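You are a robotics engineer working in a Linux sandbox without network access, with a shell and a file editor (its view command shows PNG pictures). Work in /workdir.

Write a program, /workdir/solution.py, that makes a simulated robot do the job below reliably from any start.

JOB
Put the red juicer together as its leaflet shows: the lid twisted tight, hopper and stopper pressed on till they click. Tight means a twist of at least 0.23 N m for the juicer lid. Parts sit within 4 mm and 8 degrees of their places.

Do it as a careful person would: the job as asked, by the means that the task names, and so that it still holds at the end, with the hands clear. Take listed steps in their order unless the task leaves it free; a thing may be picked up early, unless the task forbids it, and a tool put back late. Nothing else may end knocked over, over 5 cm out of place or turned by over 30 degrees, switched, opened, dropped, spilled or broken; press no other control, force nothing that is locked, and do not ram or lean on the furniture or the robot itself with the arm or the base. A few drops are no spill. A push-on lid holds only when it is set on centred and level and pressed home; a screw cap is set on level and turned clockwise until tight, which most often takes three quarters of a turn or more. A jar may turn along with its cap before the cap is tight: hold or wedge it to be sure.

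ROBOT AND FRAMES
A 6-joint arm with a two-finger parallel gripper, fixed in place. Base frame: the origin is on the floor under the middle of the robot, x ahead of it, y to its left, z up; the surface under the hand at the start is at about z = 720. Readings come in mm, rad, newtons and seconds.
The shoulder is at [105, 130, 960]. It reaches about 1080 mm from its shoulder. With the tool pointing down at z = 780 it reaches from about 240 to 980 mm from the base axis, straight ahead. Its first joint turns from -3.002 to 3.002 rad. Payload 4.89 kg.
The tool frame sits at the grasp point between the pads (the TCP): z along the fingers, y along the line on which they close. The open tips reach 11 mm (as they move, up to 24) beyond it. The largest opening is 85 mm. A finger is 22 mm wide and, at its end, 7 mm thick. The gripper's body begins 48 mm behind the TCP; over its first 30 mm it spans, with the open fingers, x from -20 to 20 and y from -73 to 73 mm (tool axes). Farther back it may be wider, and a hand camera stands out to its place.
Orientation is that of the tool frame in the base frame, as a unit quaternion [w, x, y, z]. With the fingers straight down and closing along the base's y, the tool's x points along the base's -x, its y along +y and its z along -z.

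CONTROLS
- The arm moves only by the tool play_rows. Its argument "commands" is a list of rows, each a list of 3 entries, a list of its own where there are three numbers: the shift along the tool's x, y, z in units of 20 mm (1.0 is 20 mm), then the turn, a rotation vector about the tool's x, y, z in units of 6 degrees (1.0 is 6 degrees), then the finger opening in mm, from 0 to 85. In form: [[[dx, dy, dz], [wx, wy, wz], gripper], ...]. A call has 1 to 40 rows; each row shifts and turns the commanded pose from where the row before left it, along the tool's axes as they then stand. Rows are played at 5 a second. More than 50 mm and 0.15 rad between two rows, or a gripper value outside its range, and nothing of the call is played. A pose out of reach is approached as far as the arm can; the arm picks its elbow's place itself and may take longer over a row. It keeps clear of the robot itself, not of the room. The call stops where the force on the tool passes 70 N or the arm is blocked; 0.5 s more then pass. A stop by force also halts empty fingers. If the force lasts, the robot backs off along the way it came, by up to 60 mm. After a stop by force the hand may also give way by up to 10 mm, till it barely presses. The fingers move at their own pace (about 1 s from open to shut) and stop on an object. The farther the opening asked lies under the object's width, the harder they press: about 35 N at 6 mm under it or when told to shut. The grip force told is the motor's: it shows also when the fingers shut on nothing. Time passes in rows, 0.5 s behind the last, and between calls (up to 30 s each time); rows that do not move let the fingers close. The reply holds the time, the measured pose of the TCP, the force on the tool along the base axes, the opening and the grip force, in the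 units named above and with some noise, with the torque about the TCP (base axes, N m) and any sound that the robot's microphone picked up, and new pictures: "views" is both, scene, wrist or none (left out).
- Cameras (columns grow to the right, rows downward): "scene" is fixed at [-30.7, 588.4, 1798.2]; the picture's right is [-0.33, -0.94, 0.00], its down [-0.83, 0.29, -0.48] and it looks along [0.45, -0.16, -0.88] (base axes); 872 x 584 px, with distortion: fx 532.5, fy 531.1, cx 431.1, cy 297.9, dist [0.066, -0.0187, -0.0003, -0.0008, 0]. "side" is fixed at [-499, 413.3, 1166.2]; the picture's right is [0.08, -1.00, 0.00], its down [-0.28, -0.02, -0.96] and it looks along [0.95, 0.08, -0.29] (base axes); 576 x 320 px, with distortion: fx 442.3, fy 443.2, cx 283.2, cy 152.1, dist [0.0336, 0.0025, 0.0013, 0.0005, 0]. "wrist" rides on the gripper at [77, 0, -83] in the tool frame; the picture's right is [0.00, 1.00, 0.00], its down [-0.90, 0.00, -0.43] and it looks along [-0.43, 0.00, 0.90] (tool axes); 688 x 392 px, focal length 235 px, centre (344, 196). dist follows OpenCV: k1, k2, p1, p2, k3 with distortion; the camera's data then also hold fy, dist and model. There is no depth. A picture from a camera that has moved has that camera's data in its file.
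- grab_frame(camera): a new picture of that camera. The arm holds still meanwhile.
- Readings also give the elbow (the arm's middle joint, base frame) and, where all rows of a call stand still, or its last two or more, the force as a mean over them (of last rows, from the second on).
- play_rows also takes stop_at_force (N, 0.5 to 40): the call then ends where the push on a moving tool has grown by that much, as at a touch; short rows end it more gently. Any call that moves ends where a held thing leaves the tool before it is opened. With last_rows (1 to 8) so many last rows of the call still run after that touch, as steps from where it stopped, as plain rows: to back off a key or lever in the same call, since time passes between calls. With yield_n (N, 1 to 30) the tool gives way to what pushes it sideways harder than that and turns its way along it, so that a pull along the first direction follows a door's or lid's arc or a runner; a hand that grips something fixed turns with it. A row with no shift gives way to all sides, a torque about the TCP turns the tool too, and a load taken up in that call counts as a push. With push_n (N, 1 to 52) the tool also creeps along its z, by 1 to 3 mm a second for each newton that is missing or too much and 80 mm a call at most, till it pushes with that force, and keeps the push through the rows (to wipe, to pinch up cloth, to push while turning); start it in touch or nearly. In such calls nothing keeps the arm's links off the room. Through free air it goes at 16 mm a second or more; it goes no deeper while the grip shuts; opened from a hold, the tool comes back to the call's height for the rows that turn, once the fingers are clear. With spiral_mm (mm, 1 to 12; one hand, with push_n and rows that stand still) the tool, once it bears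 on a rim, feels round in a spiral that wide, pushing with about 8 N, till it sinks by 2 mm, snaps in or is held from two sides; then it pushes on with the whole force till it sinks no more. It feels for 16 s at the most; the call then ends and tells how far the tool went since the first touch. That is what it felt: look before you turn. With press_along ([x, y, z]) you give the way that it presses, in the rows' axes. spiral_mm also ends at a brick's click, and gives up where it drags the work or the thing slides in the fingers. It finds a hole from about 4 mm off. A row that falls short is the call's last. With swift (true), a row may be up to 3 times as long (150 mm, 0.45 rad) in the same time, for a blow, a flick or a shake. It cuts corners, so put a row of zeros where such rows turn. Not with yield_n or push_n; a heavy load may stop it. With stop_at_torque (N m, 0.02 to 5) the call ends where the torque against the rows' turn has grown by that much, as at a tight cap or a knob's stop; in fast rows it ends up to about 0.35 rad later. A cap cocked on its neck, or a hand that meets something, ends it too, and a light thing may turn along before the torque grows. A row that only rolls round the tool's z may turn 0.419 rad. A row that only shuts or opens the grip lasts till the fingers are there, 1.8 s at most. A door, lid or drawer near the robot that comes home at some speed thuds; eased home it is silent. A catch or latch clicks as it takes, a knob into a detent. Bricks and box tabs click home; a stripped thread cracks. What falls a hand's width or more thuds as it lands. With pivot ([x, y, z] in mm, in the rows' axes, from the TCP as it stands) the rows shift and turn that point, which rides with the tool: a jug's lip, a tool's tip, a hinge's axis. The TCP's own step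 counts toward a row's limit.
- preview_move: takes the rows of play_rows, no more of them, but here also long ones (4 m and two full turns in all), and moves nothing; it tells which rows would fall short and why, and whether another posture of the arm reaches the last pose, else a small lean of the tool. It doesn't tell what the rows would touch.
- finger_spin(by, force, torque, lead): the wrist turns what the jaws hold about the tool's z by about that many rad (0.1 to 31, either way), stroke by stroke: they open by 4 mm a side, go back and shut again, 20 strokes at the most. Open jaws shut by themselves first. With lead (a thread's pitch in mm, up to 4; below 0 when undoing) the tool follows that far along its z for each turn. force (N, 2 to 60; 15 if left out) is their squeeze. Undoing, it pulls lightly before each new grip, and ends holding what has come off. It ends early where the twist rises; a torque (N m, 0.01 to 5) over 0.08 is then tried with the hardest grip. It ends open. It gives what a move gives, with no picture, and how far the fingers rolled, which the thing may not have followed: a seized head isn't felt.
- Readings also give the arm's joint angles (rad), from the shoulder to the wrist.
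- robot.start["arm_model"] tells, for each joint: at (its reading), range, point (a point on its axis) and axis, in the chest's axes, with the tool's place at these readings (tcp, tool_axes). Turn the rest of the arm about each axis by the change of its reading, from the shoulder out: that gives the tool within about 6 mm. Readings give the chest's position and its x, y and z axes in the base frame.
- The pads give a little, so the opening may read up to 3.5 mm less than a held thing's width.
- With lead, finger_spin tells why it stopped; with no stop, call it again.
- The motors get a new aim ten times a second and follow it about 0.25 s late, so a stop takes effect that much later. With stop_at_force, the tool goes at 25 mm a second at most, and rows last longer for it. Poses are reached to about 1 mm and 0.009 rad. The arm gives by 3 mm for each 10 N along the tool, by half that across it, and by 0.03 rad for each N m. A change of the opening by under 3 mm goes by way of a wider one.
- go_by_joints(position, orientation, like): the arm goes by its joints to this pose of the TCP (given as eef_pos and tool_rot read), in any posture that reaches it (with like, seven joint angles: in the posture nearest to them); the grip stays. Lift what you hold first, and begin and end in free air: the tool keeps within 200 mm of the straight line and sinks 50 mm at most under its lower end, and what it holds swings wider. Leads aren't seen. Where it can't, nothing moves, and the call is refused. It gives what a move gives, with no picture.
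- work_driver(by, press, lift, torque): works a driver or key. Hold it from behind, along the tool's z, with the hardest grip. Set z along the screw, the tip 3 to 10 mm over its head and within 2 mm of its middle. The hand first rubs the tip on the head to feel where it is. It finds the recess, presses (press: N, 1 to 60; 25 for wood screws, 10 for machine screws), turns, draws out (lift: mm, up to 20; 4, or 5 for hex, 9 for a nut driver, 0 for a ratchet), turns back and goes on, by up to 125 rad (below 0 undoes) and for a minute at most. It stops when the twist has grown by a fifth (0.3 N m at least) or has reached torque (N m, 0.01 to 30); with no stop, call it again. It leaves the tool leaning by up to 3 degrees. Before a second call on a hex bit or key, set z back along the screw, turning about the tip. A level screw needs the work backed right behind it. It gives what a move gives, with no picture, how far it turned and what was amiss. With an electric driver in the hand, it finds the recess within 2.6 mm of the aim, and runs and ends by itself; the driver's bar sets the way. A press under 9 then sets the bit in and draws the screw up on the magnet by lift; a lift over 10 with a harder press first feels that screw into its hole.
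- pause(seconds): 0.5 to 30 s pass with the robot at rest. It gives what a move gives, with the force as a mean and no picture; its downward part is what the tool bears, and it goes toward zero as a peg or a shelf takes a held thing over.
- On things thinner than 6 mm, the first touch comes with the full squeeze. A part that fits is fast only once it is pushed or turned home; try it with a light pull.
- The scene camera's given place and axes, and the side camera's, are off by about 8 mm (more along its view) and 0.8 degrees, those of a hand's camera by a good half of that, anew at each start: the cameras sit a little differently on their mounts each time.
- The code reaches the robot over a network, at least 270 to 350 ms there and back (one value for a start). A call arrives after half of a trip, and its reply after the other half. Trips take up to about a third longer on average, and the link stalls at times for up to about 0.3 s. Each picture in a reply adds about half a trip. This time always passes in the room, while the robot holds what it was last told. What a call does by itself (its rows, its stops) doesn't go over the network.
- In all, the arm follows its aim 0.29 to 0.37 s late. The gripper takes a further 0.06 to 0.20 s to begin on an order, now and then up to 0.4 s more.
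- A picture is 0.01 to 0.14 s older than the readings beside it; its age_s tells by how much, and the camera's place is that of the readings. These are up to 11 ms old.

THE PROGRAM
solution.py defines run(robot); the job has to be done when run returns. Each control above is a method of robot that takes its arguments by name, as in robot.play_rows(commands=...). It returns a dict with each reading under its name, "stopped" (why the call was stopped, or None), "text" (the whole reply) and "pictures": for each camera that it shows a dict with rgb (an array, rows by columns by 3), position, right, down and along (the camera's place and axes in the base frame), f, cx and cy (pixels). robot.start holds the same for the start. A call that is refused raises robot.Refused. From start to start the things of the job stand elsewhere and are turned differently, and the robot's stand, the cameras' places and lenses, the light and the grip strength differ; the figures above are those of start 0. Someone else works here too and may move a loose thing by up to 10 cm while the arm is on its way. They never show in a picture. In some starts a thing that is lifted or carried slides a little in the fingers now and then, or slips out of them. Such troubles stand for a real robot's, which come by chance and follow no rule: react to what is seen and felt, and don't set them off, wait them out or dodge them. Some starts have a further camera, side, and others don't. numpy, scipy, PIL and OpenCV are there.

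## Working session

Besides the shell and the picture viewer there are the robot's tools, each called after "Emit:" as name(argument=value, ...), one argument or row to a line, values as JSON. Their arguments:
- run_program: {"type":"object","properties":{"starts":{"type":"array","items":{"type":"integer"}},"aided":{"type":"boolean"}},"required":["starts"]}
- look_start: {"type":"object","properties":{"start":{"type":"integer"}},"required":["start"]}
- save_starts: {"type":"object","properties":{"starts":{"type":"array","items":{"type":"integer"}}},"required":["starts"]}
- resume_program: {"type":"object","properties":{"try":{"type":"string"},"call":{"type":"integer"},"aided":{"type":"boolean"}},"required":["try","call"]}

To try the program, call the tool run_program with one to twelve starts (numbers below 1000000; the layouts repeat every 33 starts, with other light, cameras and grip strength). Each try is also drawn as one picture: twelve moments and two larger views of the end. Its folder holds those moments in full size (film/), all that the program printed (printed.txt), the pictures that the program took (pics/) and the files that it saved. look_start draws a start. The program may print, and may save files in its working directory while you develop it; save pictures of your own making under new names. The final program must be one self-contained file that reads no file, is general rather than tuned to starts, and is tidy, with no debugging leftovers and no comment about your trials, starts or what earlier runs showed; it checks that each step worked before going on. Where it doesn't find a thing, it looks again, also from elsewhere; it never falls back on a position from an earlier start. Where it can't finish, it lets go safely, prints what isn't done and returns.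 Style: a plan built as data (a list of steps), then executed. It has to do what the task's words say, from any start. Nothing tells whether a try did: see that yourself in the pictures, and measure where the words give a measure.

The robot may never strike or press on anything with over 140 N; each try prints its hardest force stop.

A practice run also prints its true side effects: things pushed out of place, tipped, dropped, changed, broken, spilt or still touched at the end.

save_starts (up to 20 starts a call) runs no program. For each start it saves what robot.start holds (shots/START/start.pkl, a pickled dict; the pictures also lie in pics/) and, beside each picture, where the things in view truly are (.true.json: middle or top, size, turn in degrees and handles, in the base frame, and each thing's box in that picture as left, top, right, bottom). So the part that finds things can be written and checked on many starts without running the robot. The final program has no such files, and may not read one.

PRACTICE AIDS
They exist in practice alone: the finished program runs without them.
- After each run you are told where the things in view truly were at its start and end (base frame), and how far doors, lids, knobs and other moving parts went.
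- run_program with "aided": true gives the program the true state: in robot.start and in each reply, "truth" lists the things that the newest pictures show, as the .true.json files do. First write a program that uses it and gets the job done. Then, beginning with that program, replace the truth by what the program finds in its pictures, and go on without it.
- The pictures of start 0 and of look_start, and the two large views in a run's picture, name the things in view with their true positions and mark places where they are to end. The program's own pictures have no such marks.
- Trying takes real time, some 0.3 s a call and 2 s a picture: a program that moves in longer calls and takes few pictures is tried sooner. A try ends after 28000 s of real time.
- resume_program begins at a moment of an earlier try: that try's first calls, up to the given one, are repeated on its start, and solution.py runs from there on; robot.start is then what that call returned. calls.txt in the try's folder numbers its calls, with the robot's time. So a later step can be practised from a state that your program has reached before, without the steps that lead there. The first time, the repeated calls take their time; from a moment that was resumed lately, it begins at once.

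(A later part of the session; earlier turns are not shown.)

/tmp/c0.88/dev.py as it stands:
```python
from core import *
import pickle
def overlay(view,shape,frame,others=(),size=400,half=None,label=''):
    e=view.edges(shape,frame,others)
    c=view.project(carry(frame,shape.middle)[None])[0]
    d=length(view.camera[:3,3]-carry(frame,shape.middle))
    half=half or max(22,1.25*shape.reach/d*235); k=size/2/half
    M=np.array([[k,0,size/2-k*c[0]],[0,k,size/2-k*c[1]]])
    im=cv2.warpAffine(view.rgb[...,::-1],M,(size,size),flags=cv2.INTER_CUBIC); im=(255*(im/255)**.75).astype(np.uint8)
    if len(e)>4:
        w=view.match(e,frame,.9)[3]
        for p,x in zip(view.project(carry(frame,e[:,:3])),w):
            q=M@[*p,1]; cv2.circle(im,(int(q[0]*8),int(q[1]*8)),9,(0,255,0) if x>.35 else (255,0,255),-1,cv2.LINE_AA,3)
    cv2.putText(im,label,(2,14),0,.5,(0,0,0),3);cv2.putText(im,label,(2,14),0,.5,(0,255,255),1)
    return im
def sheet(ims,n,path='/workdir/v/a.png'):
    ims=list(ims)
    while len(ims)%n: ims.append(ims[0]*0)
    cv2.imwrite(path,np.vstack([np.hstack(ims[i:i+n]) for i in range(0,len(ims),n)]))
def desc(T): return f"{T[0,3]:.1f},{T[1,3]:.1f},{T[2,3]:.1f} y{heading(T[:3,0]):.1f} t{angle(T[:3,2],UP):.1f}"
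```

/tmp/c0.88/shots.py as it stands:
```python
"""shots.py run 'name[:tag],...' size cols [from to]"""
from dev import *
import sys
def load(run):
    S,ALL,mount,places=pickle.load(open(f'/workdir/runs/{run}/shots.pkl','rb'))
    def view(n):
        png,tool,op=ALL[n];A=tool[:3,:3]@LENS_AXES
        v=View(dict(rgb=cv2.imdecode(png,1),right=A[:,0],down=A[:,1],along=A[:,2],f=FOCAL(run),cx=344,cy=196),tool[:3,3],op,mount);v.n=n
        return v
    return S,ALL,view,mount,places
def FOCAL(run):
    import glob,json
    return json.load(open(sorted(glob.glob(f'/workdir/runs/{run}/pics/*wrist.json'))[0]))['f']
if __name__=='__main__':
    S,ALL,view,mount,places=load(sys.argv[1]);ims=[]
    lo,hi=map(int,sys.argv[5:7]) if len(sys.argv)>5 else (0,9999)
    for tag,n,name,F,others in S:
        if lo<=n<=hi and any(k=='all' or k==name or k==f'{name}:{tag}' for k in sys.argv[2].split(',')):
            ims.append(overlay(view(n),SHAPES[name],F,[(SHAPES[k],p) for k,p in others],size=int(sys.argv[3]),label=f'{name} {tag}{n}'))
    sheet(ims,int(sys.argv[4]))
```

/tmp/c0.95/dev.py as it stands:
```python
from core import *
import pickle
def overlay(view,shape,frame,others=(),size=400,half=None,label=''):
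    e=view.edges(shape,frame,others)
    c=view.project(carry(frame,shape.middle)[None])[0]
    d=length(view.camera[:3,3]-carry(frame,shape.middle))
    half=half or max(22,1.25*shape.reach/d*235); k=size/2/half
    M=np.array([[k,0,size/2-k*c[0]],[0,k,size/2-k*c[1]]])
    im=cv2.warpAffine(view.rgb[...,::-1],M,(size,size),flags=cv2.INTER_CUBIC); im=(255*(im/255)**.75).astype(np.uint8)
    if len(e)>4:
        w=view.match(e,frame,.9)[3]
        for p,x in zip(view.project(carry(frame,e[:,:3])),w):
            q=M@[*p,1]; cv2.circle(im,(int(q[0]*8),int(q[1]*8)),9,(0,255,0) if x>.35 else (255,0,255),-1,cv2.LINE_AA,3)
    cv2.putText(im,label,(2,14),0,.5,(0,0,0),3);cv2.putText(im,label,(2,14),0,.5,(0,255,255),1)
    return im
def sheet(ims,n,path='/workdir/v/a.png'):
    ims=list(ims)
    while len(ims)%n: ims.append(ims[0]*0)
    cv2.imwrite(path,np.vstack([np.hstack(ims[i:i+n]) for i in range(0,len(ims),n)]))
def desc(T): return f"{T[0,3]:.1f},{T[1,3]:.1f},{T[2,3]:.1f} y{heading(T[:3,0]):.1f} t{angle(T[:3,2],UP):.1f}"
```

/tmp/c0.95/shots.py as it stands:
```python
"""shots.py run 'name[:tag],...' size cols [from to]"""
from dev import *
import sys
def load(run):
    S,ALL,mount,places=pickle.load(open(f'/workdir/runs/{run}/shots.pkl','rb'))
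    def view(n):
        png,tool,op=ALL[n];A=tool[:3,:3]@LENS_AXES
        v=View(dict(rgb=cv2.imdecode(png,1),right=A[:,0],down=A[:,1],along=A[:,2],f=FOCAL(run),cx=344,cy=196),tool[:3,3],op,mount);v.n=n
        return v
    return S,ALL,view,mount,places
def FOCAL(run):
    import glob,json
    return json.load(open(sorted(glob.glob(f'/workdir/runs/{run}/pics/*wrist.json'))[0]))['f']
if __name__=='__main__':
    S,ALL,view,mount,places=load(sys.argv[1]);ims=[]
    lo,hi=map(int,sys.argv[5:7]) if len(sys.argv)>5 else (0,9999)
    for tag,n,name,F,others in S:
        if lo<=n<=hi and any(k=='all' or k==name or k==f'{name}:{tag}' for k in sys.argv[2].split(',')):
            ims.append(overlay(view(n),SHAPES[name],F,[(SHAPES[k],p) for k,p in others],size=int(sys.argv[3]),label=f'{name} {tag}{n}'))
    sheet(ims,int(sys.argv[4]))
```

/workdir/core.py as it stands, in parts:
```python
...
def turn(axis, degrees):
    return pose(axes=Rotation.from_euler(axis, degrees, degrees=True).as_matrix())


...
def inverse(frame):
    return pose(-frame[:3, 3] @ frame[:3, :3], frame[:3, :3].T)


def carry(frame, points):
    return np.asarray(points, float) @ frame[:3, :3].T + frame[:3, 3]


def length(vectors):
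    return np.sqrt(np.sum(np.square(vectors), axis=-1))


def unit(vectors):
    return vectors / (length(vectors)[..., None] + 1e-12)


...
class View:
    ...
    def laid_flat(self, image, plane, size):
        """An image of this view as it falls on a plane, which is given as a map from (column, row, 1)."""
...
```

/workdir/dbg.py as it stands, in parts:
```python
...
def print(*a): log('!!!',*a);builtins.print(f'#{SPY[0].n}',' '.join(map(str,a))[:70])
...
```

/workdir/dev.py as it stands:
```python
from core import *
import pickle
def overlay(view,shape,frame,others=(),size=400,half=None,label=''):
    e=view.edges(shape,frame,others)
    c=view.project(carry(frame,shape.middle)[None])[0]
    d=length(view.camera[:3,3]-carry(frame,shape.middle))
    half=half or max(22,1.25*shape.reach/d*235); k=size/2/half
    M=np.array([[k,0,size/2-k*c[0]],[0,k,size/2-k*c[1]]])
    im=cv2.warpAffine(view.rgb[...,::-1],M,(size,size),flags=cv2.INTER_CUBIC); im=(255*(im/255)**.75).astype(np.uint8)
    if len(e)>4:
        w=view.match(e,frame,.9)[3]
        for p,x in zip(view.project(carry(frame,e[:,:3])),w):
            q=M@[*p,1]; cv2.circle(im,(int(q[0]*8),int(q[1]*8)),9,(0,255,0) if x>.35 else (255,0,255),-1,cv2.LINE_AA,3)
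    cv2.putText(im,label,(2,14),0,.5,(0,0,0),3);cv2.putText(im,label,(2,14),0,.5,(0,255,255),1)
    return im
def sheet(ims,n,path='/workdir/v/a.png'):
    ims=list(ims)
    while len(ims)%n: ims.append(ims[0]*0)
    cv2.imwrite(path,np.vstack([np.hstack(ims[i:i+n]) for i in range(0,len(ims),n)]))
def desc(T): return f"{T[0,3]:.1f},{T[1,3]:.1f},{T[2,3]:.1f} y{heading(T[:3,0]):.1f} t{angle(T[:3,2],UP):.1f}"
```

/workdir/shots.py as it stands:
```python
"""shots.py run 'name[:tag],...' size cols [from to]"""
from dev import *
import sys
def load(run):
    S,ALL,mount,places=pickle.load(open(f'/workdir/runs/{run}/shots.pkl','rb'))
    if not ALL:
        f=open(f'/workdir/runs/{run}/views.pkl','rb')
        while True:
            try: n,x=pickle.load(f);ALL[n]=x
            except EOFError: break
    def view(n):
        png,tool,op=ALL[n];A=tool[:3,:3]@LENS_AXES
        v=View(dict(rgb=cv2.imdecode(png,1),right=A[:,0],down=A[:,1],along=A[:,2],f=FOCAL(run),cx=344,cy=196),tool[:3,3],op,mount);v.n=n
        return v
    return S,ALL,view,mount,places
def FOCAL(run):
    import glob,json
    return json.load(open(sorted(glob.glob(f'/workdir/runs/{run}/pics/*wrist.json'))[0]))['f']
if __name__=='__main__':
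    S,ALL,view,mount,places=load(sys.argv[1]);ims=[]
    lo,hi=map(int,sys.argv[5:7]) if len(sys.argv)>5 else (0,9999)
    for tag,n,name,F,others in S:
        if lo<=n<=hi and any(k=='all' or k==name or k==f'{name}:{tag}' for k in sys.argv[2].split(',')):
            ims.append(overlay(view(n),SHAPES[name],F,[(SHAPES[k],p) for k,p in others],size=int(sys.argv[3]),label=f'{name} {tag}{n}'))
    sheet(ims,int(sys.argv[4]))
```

Emit:
run_program(
  starts=[130,132,133,140,141,142,143,144,145,146,147,148],
)

```text
start 130: the program ran to its end; ended at 781 s after 207 calls; force stops 0; side effects: none; picture: runs/023_start130/film.png
truly, at the start (base frame, mm): juice jug middle [823.0, -333.0, 772.0], turned -101.0 degrees; pulp cup middle [761.0, -516.0, 772.0], turned 140.0 degrees; froth sieve middle [564.0, -143.0, 736.0], turned -66.0 degrees; juicer bowl middle [853.0, 238.0, 762.0], turned -90.0 degrees; hub seal middle [550.0, -301.0, 725.0], turned -178.0 degrees; wiper frame middle [673.0, 381.0, 754.0], turned -156.0 degrees; strainer cone middle [955.0, -186.0, 762.0], turned -3.0 degrees; juicer auger middle [912.0, -48.0, 762.0], turned -86.0 degrees; food pusher middle [643.0, -287.0, 772.0], turned 172.0 degrees; juicer lid middle [616.0, 212.0, 770.0], turned 23.0 degrees; feed hopper middle [912.0, -563.0, 746.0], turned 70.0 degrees; drip stopper middle [647.0, -418.0, 739.0], turned 74.0 degrees
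truly, at the end (base frame, mm): juice jug middle [788.0, -185.0, 782.0], turned 90.0 degrees; pulp cup middle [789.0, 46.0, 782.0], turned 90.0 degrees; froth sieve middle [789.0, -184.0, 825.0], turned -90.0 degrees; juicer bowl middle [788.0, -72.0, 897.0], turned -89.0 degrees; hub seal middle [788.0, -70.0, 873.0], turned -179.0 degrees; wiper frame middle [788.0, -71.0, 894.0], turned -153.0 degrees; strainer cone middle [788.0, -71.0, 905.0], turned -3.0 degrees; juicer auger middle [788.0, -70.0, 912.0], turned -85.0 degrees; food pusher middle [788.0, -70.0, 1003.0], turned 172.0 degrees; juicer lid middle [788.0, -70.0, 962.0], turned -64.0 degrees; feed hopper middle [788.0, -70.0, 1012.0], turned 70.0 degrees; drip stopper middle [790.0, -166.0, 886.0], turned 179.0 degrees
#207 The juicer is put together.

start 132: the program ran to its end; ended at 798 s after 215 calls; force stops 0; side effects: none; picture: runs/023_start132/film.png
truly, at the start (base frame, mm): juice jug middle [598.0, 168.0, 772.0], turned 120.0 degrees; pulp cup middle [664.0, 32.0, 772.0], turned -67.0 degrees; froth sieve middle [409.0, 267.0, 738.0], turned 20.0 degrees; juicer bowl middle [400.0, 665.0, 762.0], turned -45.0 degrees; hub seal middle [762.0, 366.0, 733.0], turned 41.0 degrees; wiper frame middle [165.0, 616.0, 754.0], turned -132.0 degrees; strainer cone middle [877.0, 317.0, 762.0], turned 128.0 degrees; juicer auger middle [470.0, 181.0, 758.0], turned 127.0 degrees; food pusher middle [368.0, 358.0, 772.0], turned -3.0 degrees; juicer lid middle [293.0, 500.0, 770.0], turned 73.0 degrees; feed hopper middle [999.0, 165.0, 747.0], turned 130.0 degrees; drip stopper middle [780.0, 69.0, 739.0], turned 14.0 degrees
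truly, at the end (base frame, mm): juice jug middle [653.0, 321.0, 782.0], turned -45.0 degrees; pulp cup middle [491.0, 483.0, 782.0], turned 135.0 degrees; froth sieve middle [653.0, 321.0, 825.0], turned -45.0 degrees; juicer bowl middle [572.0, 400.0, 897.0], turned -45.0 degrees; hub seal middle [571.0, 401.0, 873.0], turned 39.0 degrees; wiper frame middle [571.0, 400.0, 894.0], turned -176.0 degrees; strainer cone middle [571.0, 402.0, 905.0], turned 129.0 degrees; juicer auger middle [571.0, 401.0, 912.0], turned 128.0 degrees; food pusher middle [571.0, 401.0, 1003.0], turned -3.0 degrees; juicer lid middle [571.0, 401.0, 961.0], turned -17.0 degrees; feed hopper middle [571.0, 401.0, 1012.0], turned 129.0 degrees; drip stopper middle [639.0, 334.0, 886.0], turned 103.0 degrees
#93 the wiper frame is no longer where it was
#215 The juicer is put together.

start 133: the program ran to its end; ended at 901 s after 258 calls; force stops 0; side effects: none; picture: runs/023_start133/film.png
truly, at the start (base frame, mm): juice jug middle [610.0, 198.0, 770.0], turned -168.0 degrees; pulp cup middle [800.0, 293.0, 772.0], turned -137.0 degrees; froth sieve middle [384.0, 419.0, 736.0], turned -129.0 degrees; juicer bowl middle [344.0, 841.0, 762.0], turned 140.0 degrees; hub seal middle [700.0, 591.0, 733.0], turned -9.0 degrees; wiper frame middle [92.0, 803.0, 754.0], turned -23.0 degrees; strainer cone middle [721.0, 390.0, 765.0], turned 161.0 degrees; juicer auger middle [275.0, 532.0, 759.0], turned -91.0 degrees; food pusher middle [437.0, 283.0, 764.0], turned -8.0 degrees; juicer lid middle [243.0, 691.0, 770.0], turned 140.0 degrees; feed hopper middle [948.0, 371.0, 747.0], turned -115.0 degrees; drip stopper middle [525.0, 733.0, 739.0],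 turned 32.0 degrees
truly, at the end (base frame, mm): juice jug middle [618.0, 497.0, 782.0], turned 134.0 degrees; pulp cup middle [455.0, 659.0, 782.0], turned 136.0 degrees; froth sieve middle [617.0, 496.0, 825.0], turned 134.0 degrees; juicer bowl middle [538.0, 577.0, 897.0], turned -44.0 degrees; wiper frame middle [537.0, 577.0, 894.0], turned -22.0 degrees; strainer cone middle [537.0, 578.0, 905.0], turned 161.0 degrees; juicer auger middle [536.0, 578.0, 912.0], turned -101.0 degrees; food pusher middle [536.0, 578.0, 1003.0], turned -8.0 degrees; juicer lid middle [536.0, 578.0, 962.0], turned 53.0 degrees; feed hopper middle [536.0, 578.0, 1012.0], turned -116.0 degrees; drip stopper middle [605.0, 511.0, 886.0], turned 167.0 degrees
truly, parts that move: brown box front bottom flap turns from 90 (shut) to 0 (open) degrees: 0 at the start, 0 to 0 on the way, 0 at the end
#17 aside stopper
#142 the strainer does not sit in its place
#258 The juicer is put together.

start 140: the program ran to its end; ended at 987 s after 287 calls; force stops 0; side effects: none; picture: runs/023_start140/film.png
truly, at the start (base frame, mm): juice jug middle [728.0, -320.0, 772.0], turned -90.0 degrees; pulp cup middle [650.0, -466.0, 772.0], turned 129.0 degrees; froth sieve middle [633.0, -270.0, 739.0], turned -90.0 degrees; juicer bowl middle [853.0, 238.0, 762.0], turned -90.0 degrees; hub seal middle [613.0, -95.0, 733.0], turned -2.0 degrees; wiper frame middle [687.0, 408.0, 754.0], turned 51.0 degrees; strainer cone middle [959.0, -107.0, 757.0], turned -124.0 degrees; juicer auger middle [526.0, 17.0, 754.0], turned 31.0 degrees; food pusher middle [556.0, -261.0, 764.0], turned 121.0 degrees; juicer lid middle [595.0, 154.0, 770.0], turned 84.0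 degrees; feed hopper middle [893.0, -502.0, 750.0], turned 16.0 degrees; drip stopper middle [545.0, -156.0, 731.0], turned -109.0 degrees; juicer base middle [788.0, -70.0, 815.0], turned -90.0 degrees
truly, at the end (base frame, mm): juice jug middle [790.0, -186.0, 782.0], turned -90.0 degrees; pulp cup middle [788.0, 46.0, 782.0], turned -90.0 degrees; froth sieve middle [791.0, -186.0, 825.0], turned -90.0 degrees; juicer bowl middle [788.0, -72.0, 897.0], turned -89.0 degrees; hub seal middle [788.0, -70.0, 873.0], turned 5.0 degrees; wiper frame middle [788.0, -70.0, 894.0], turned 51.0 degrees; strainer cone middle [789.0, -70.0, 905.0], turned -120.0 degrees; juicer auger middle [788.0, -69.0, 912.0], turned 32.0 degrees; food pusher middle [787.0, -69.0, 1003.0], turned 121.0 degrees; juicer lid middle [788.0, -70.0, 961.0], turned -21.0 degrees; feed hopper middle [788.0, -70.0, 1012.0], turned 17.0 degrees; drip stopper middle [790.0, -166.0, 886.0], turned -18.0 degrees
#25 the arm was stopped on its way (stopped in row 8: the held thing left 
#40 the arm was stopped on its way (stopped in row 8: the held thing left 
#117 the arm was stopped on its way (stopped in row 1: the held thing left 
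#287 The juicer is put together.

start 141: the program ran to its end; ended at 815 s after 218 calls; force stops 0; side effects: none; picture: runs/023_start141/film.png
truly, at the start (base frame, mm): juice jug middle [610.0, 396.0, 772.0], turned 79.0 degrees; pulp cup middle [754.0, 262.0, 772.0], turned -137.0 degrees; froth sieve middle [301.0, 526.0, 739.0], turned -133.0 degrees; juicer bowl middle [261.0, 872.0, 762.0], turned -47.0 degrees; hub seal middle [382.0, 437.0, 733.0], turned -128.0 degrees; wiper frame middle [48.0, 796.0, 754.0], turned -160.0 degrees; strainer cone middle [765.0, 505.0, 762.0], turned -139.0 degrees; juicer auger middle [596.0, 670.0, 758.0], turned -56.0 degrees; food pusher middle [274.0, 711.0, 772.0], turned 147.0 degrees; juicer lid middle [157.0, 673.0, 770.0], turned 135.0 degrees; feed hopper middle [674.0, 596.0, 746.0], turned -48.0 degrees; drip stopper middle [375.0, 503.0, 739.0], turned 114.0 degrees; packing ring middle [441.0, 412.0, 733.0], turned 135.0 degrees
truly, at the end (base frame, mm): juice jug middle [546.0, 498.0, 782.0], turned -45.0 degrees; pulp cup middle [384.0, 659.0, 782.0], turned 136.0 degrees; froth sieve middle [547.0, 498.0, 825.0], turned 136.0 degrees; juicer bowl middle [467.0, 577.0, 897.0], turned -44.0 degrees; hub seal middle [465.0, 578.0, 873.0], turned -127.0 degrees; wiper frame middle [467.0, 578.0, 894.0], turned -157.0 degrees; strainer cone middle [466.0, 577.0, 905.0], turned -136.0 degrees; juicer auger middle [465.0, 578.0, 912.0], turned -55.0 degrees; food pusher middle [465.0, 577.0, 1003.0], turned 147.0 degrees; juicer lid middle [466.0, 578.0, 961.0], turned 47.0 degrees; feed hopper middle [466.0, 578.0, 1012.0], turned -48.0 degrees; drip stopper middle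 [535.0, 511.0, 886.0], turned 175.0 degrees
#218 The juicer is put together.

start 142: the program ran to its end; ended at 790 s after 222 calls; force stops 0; side effects: none; picture: runs/023_start142/film.png
truly, at the start (base frame, mm): juice jug middle [568.0, 190.0, 768.0], turned -175.0 degrees; pulp cup middle [763.0, 125.0, 772.0], turned 133.0 degrees; froth sieve middle [385.0, 462.0, 739.0], turned 48.0 degrees; juicer bowl middle [435.0, 771.0, 762.0], turned -45.0 degrees; hub seal middle [714.0, 642.0, 725.0], turned 157.0 degrees; wiper frame middle [234.0, 853.0, 754.0], turned 23.0 degrees; strainer cone middle [708.0, 258.0, 765.0], turned 120.0 degrees; juicer auger middle [472.0, 297.0, 754.0], turned -106.0 degrees; food pusher middle [544.0, 381.0, 772.0], turned 138.0 degrees; juicer lid middle [301.0, 668.0, 770.0], turned -174.0 degrees; feed hopper middle [858.0, 474.0, 746.0], turned -82.0 degrees; drip stopper middle [322.0, 492.0, 731.0], turned 158.0 degrees; juicer base middle [607.0, 508.0, 815.0], turned -45.0 degrees
truly, at the end (base frame, mm): juice jug middle [687.0, 426.0, 782.0], turned 135.0 degrees; pulp cup middle [525.0, 590.0, 782.0], turned 135.0 degrees; froth sieve middle [688.0, 427.0, 825.0], turned -45.0 degrees; juicer bowl middle [608.0, 506.0, 897.0], turned -44.0 degrees; hub seal middle [607.0, 507.0, 873.0], turned 160.0 degrees; wiper frame middle [608.0, 507.0, 894.0], turned 20.0 degrees; strainer cone middle [607.0, 508.0, 905.0], turned 123.0 degrees; juicer auger middle [607.0, 507.0, 912.0], turned -104.0 degrees; food pusher middle [606.0, 507.0, 1003.0], turned 138.0 degrees; juicer lid middle [607.0, 507.0, 962.0], turned 99.0 degrees; feed hopper middle [607.0, 507.0, 1012.0], turned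 -83.0 degrees; drip stopper middle [676.0, 440.0, 886.0], turned -141.0 degrees
#17 aside hub seal
#222 The juicer is put together.

start 143: the program ran to its end; ended at 908 s after 258 calls; force stops 0; side effects: none; picture: runs/023_start143/film.png
truly, at the start (base frame, mm): juice jug middle [735.0, 47.0, 772.0], turned -35.0 degrees; pulp cup middle [779.0, 160.0, 772.0], turned -117.0 degrees; froth sieve middle [547.0, 94.0, 731.0], turned 133.0 degrees; juicer bowl middle [435.0, 701.0, 762.0], turned -45.0 degrees; hub seal middle [448.0, 307.0, 732.0], turned 128.0 degrees; wiper frame middle [214.0, 627.0, 754.0], turned 40.0 degrees; strainer cone middle [920.0, 448.0, 757.0], turned 96.0 degrees; juicer auger middle [333.0, 399.0, 759.0], turned -129.0 degrees; food pusher middle [773.0, 556.0, 741.0], turned -36.0 degrees; juicer lid middle [345.0, 564.0, 770.0], turned -45.0 degrees; feed hopper middle [963.0, 188.0, 750.0], turned 56.0 degrees; drip stopper middle [581.0, 206.0, 739.0], turned -148.0 degrees
truly, at the end (base frame, mm): juice jug middle [688.0, 357.0, 782.0], turned -45.0 degrees; pulp cup middle [526.0, 518.0, 782.0], turned 135.0 degrees; froth sieve middle [688.0, 357.0, 825.0], turned -46.0 degrees; juicer bowl middle [608.0, 435.0, 897.0], turned -44.0 degrees; hub seal middle [607.0, 437.0, 873.0], turned 124.0 degrees; wiper frame middle [608.0, 437.0, 894.0], turned 42.0 degrees; strainer cone middle [607.0, 436.0, 905.0], turned 101.0 degrees; juicer auger middle [607.0, 437.0, 912.0], turned -156.0 degrees; food pusher middle [606.0, 437.0, 1003.0], turned -72.0 degrees; juicer lid middle [607.0, 437.0, 961.0], turned -134.0 degrees; feed hopper middle [607.0, 437.0, 1012.0], turned 55.0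 degrees; drip stopper middle [676.0, 370.0, 886.0], turned -57.0 degrees
#19 aside pusher
#258 The juicer is put together.

start 144: the program ran to its end; ended at 779 s after 218 calls; force stops 0; side effects: none; picture: runs/023_start144/film.png
truly, at the start (base frame, mm): juice jug middle [796.0, 380.0, 772.0], turned -41.0 degrees; pulp cup middle [706.0, 181.0, 772.0], turned -171.0 degrees; froth sieve middle [498.0, 301.0, 736.0], turned 74.0 degrees; juicer bowl middle [400.0, 807.0, 762.0], turned -45.0 degrees; hub seal middle [385.0, 559.0, 733.0], turned -97.0 degrees; wiper frame middle [152.0, 711.0, 754.0], turned 40.0 degrees; strainer cone middle [855.0, 482.0, 762.0], turned -40.0 degrees; juicer auger middle [363.0, 416.0, 754.0], turned -73.0 degrees; food pusher middle [316.0, 515.0, 772.0], turned 152.0 degrees; juicer lid middle [310.0, 670.0, 770.0], turned -45.0 degrees; feed hopper middle [1008.0, 321.0, 746.0], turned 15.0 degrees; drip stopper middle [748.0, 505.0, 739.0], turned 68.0 degrees; juicer base middle [571.0, 543.0, 815.0], turned -45.0 degrees; oak board middle [540.0, 525.0, 724.0], turned -45.0 degrees
truly, at the end (base frame, mm): juice jug middle [651.0, 462.0, 782.0], turned -45.0 degrees; pulp cup middle [490.0, 625.0, 782.0], turned 135.0 degrees; froth sieve middle [652.0, 463.0, 825.0], turned -46.0 degrees; juicer bowl middle [572.0, 542.0, 897.0], turned -44.0 degrees; hub seal middle [571.0, 543.0, 873.0], turned -96.0 degrees; wiper frame middle [570.0, 544.0, 894.0], turned 43.0 degrees; strainer cone middle [571.0, 544.0, 905.0], turned -44.0 degrees; juicer auger middle [571.0, 543.0, 912.0], turned -94.0 degrees; food pusher middle [572.0, 543.0, 1003.0], turned 151.0 degrees; juicer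 lid middle [571.0, 543.0, 962.0], turned -132.0 degrees; feed hopper middle [571.0, 543.0, 1012.0], turned 14.0 degrees; drip stopper middle [640.0, 476.0, 886.0], turned 69.0 degrees
#218 The juicer is put together.

start 145: the program ran to its end; ended at 797 s after 211 calls; force stops 0; side effects: none; picture: runs/023_start145/film.png
truly, at the start (base frame, mm): juice jug middle [725.0, 232.0, 772.0], turned -90.0 degrees; pulp cup middle [866.0, 114.0, 772.0], turned -134.0 degrees; froth sieve middle [714.0, 88.0, 739.0], turned 131.0 degrees; juicer bowl middle [400.0, 736.0, 762.0], turned -45.0 degrees; hub seal middle [398.0, 378.0, 733.0], turned -134.0 degrees; wiper frame middle [178.0, 771.0, 754.0], turned -130.0 degrees; strainer cone middle [808.0, 334.0, 765.0], turned -45.0 degrees; juicer auger middle [429.0, 310.0, 759.0], turned 53.0 degrees; food pusher middle [323.0, 664.0, 772.0], turned -14.0 degrees; juicer lid middle [233.0, 526.0, 770.0], turned 48.0 degrees; feed hopper middle [945.0, 253.0, 750.0], turned 145.0 degrees; drip stopper middle [305.0, 457.0, 739.0], turned -122.0 degrees; packing ring middle [547.0, 306.0, 733.0], turned 135.0 degrees
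truly, at the end (base frame, mm): juice jug middle [653.0, 391.0, 782.0], turned 135.0 degrees; pulp cup middle [491.0, 554.0, 782.0], turned 135.0 degrees; froth sieve middle [651.0, 392.0, 825.0], turned 135.0 degrees; juicer bowl middle [573.0, 471.0, 897.0], turned -44.0 degrees; hub seal middle [572.0, 473.0, 873.0], turned -102.0 degrees; wiper frame middle [571.0, 472.0, 894.0], turned -129.0 degrees; strainer cone middle [571.0, 472.0, 905.0], turned -44.0 degrees; juicer auger middle [571.0, 472.0, 912.0], turned 65.0 degrees; food pusher middle [571.0, 471.0, 1003.0], turned -13.0 degrees; juicer lid middle [572.0, 472.0, 962.0], turned -39.0 degrees; feed hopper middle [572.0, 472.0, 1012.0], turned 146.0 degrees; drip stopper middle [640.0, 405.0, 886.0], turned -61.0 degrees
#211 The juicer is put together.

start 146: the program ran to its end; ended at 750 s after 210 calls; force stops 0; side effects: none; picture: runs/023_start146/film.png
truly, at the start (base frame, mm): juice jug middle [431.0, 422.0, 772.0], turned -101.0 degrees; pulp cup middle [878.0, 319.0, 772.0], turned 35.0 degrees; froth sieve middle [512.0, 177.0, 731.0], turned 146.0 degrees; juicer bowl middle [400.0, 736.0, 762.0], turned -45.0 degrees; hub seal middle [654.0, 630.0, 725.0], turned -70.0 degrees; wiper frame middle [186.0, 800.0, 754.0], turned -39.0 degrees; strainer cone middle [795.0, 460.0, 763.0], turned -137.0 degrees; juicer auger middle [174.0, 638.0, 762.0], turned 89.0 degrees; food pusher middle [246.0, 435.0, 764.0], turned -115.0 degrees; juicer lid middle [310.0, 600.0, 770.0], turned -45.0 degrees; feed hopper middle [936.0, 216.0, 750.0], turned -57.0 degrees; drip stopper middle [702.0, 172.0, 739.0], turned 17.0 degrees
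truly, at the end (base frame, mm): juice jug middle [653.0, 390.0, 782.0], turned 135.0 degrees; pulp cup middle [491.0, 553.0, 782.0], turned -45.0 degrees; froth sieve middle [654.0, 391.0, 825.0], turned 135.0 degrees; juicer bowl middle [572.0, 472.0, 897.0], turned -44.0 degrees; hub seal middle [570.0, 474.0, 873.0], turned -68.0 degrees; wiper frame middle [570.0, 474.0, 894.0], turned -47.0 degrees; strainer cone middle [570.0, 474.0, 905.0], turned -139.0 degrees; juicer auger middle [571.0, 472.0, 912.0], turned 82.0 degrees; food pusher middle [571.0, 472.0, 1003.0], turned -116.0 degrees; juicer lid middle [571.0, 473.0, 961.0], turned -135.0 degrees; feed hopper middle [571.0, 473.0, 1012.0], turned -56.0 degrees; drip stopper middle [639.0, 406.0, 886.0], turned 123.0 degrees
#210 The juicer is put together.

start 147: the program ran to its end; ended at 874 s after 259 calls; force stops 0; side effects: none; picture: runs/023_start147/film.png
truly, at the start (base frame, mm): juice jug middle [862.0, 488.0, 769.0], turned 65.0 degrees; pulp cup middle [859.0, 108.0, 772.0], turned -82.0 degrees; froth sieve middle [731.0, 144.0, 739.0], turned 18.0 degrees; juicer bowl middle [470.0, 736.0, 762.0], turned -45.0 degrees; hub seal middle [503.0, 211.0, 725.0], turned -180.0 degrees; wiper frame middle [260.0, 782.0, 754.0], turned -49.0 degrees; strainer cone middle [829.0, 281.0, 765.0], turned 16.0 degrees; juicer auger middle [409.0, 430.0, 762.0], turned 117.0 degrees; food pusher middle [713.0, 573.0, 772.0], turned 121.0 degrees; juicer lid middle [361.0, 624.0, 770.0], turned -48.0 degrees; feed hopper middle [1045.0, 252.0, 750.0], turned 53.0 degrees; drip stopper middle [590.0, 339.0, 739.0], turned 116.0 degrees
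truly, at the end (base frame, mm): juice jug middle [723.0, 391.0, 782.0], turned 135.0 degrees; pulp cup middle [562.0, 554.0, 782.0], turned 135.0 degrees; froth sieve middle [723.0, 391.0, 825.0], turned 135.0 degrees; juicer bowl middle [643.0, 471.0, 897.0], turned -45.0 degrees; hub seal middle [642.0, 472.0, 873.0], turned -180.0 degrees; wiper frame middle [643.0, 471.0, 894.0], turned -52.0 degrees; strainer cone middle [641.0, 473.0, 905.0], turned 17.0 degrees; juicer auger middle [642.0, 472.0, 912.0], turned 128.0 degrees; food pusher middle [641.0, 471.0, 1003.0], turned 122.0 degrees; juicer lid middle [641.0, 472.0, 961.0], turned 177.0 degrees; feed hopper middle [641.0, 472.0, 1012.0], turned 55.0 degrees; drip stopper middle [709.0, 404.0, 886.0], turned 116.0 degrees
#17 aside pusher
#259 The juicer is put together.

start 148: the program ran to its end; ended at 775 s after 219 calls; force stops 0; side effects: none; picture: runs/023_start148/film.png
truly, at the start (base frame, mm): juice jug middle [742.0, 586.0, 770.0], turned 117.0 degrees; pulp cup middle [675.0, 221.0, 772.0], turned -72.0 degrees; froth sieve middle [731.0, 428.0, 739.0], turned 166.0 degrees; juicer bowl middle [364.0, 842.0, 762.0], turned -45.0 degrees; hub seal middle [237.0, 488.0, 725.0], turned 95.0 degrees; wiper frame middle [122.0, 878.0, 754.0], turned 31.0 degrees; strainer cone middle [943.0, 429.0, 757.0], turned -137.0 degrees; juicer auger middle [284.0, 418.0, 754.0], turned 94.0 degrees; food pusher middle [444.0, 434.0, 772.0], turned 102.0 degrees; juicer lid middle [175.0, 669.0, 770.0], turned 173.0 degrees; feed hopper middle [847.0, 320.0, 750.0], turned -123.0 degrees; drip stopper middle [405.0, 364.0, 731.0], turned -138.0 degrees
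truly, at the end (base frame, mm): juice jug middle [617.0, 496.0, 782.0], turned 135.0 degrees; pulp cup middle [455.0, 659.0, 782.0], turned 136.0 degrees; froth sieve middle [618.0, 496.0, 825.0], turned -45.0 degrees; juicer bowl middle [538.0, 577.0, 897.0], turned -46.0 degrees; hub seal middle [537.0, 578.0, 873.0], turned 93.0 degrees; wiper frame middle [537.0, 578.0, 894.0], turned 31.0 degrees; strainer cone middle [537.0, 579.0, 905.0], turned -133.0 degrees; juicer auger middle [536.0, 578.0, 912.0], turned 83.0 degrees; food pusher middle [537.0, 578.0, 1003.0], turned 117.0 degrees; juicer lid middle [536.0, 578.0, 961.0], turned 83.0 degrees; feed hopper middle [536.0, 578.0, 1012.0], turned -108.0 degrees; drip stopper middle [603.0, 509.0, 886.0], turned -63.0 degrees
#219 The juicer is put together.
```

```bash
cd /workdir && ls runs/023_start146/film | head -20; ls v | head -50; python3 - <<'E'
import cv2,glob
import numpy as np
a=cv2.imread('runs/023_start146/film.png');print(a.shape)
E
```

```text
00_0s.png
01_45s.png
02_68s.png
03_126s.png
04_166s.png
05_217s.png
06_259s.png
07_335s.png
08_424s.png
09_527s.png
10_620s.png
11_750s.png
a.png
b.png
b0.txt
b2.txt
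b3.txt
b4.txt
c.png
d.png
e3.txt
e4.txt
l0.png
l1.png
l1.txt
l2.png
l2.txt
m0.png
m1.png
m2.png
m3.png
m4.png
tw.txt
(1000, 1280, 3)
```

View /workdir/runs/023_start146/film.png

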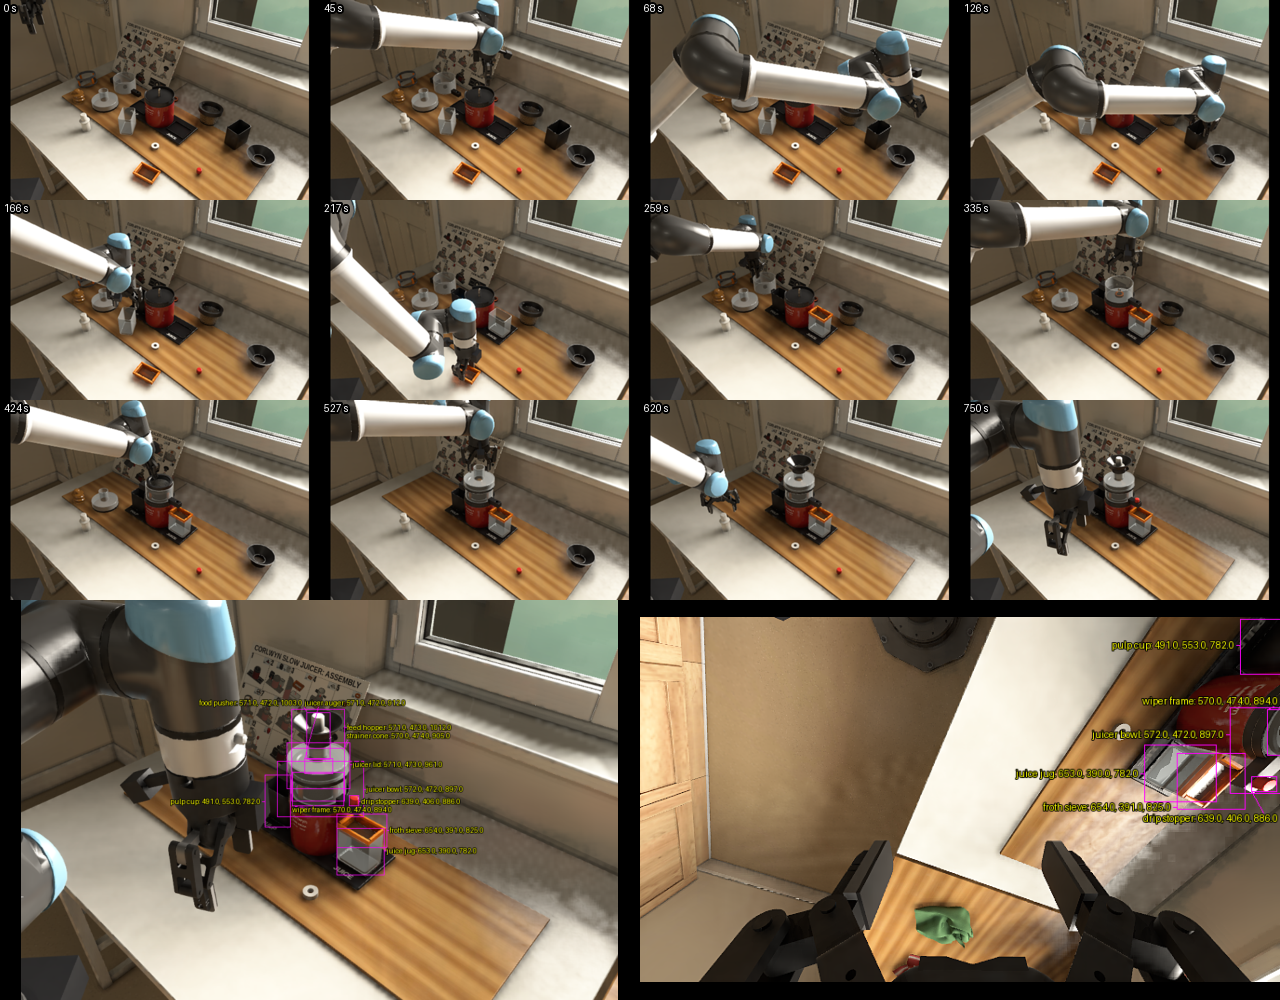

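```bash
cd /workdir && cat > t48.py <<'E'
import shots,sys
from dev import *
ims=[]
for run in sys.argv[1:]:
    S,ALL,view,mount,places=shots.load(run)
    b=places['base'];b=b if b[:2,1]@b[:2,3]>0 else b@turn('z',180)
    # leaflet plane in bench frame
    W,H=760,520;s=0.62
    up=unit(np.array([0,.5,1.]));o=np.array([-530,170,0])+up*H*s
    plane=b@np.array([[s,0,o[0]],[0,-s*up[1],o[1]],[0,-s*up[2],o[2]],[0,0,1]])
    g=np.array([[x,y,1] for x in np.linspace(60,W-60,6) for y in np.linspace(40,H-20,5)])@plane[:3].T
    best=[]
    for n in ALL:
        png,tool,op=ALL[n];cam=tool@mount;loc=carry(inverse(cam),g);px=loc[:,:2]/np.maximum(loc[:,2:],1)*235
        ok=(abs(px[:,0])<340)&(px[:,1]>-190)&(px[:,1]<100)&(loc[:,2]>50)
        nrm=b[:3,:3]@unit(np.array([0,-1,.5]));c=np.clip(unit(cam[:3,3]-g)@nrm,0,1)
        best.append((np.sum(ok*c*length(loc)/np.maximum(loc[:,2],1)**2),n))
    n=max(best)[1];v=view(n)
    im=v.laid_flat(v.rgb,plane,(W,H))[...,::-1];im=(255*np.clip(im/np.percentile(im,97),0,1)**.8).astype(np.uint8).copy()
    cv2.putText(im,f'{run} {n}',(2,14),0,.5,(0,255,255),1);ims.append(im)
sheet(ims,2)
E
python3 t48.py 023_start130 023_start141 023_start144 023_start147
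```

```text
(no output)
```

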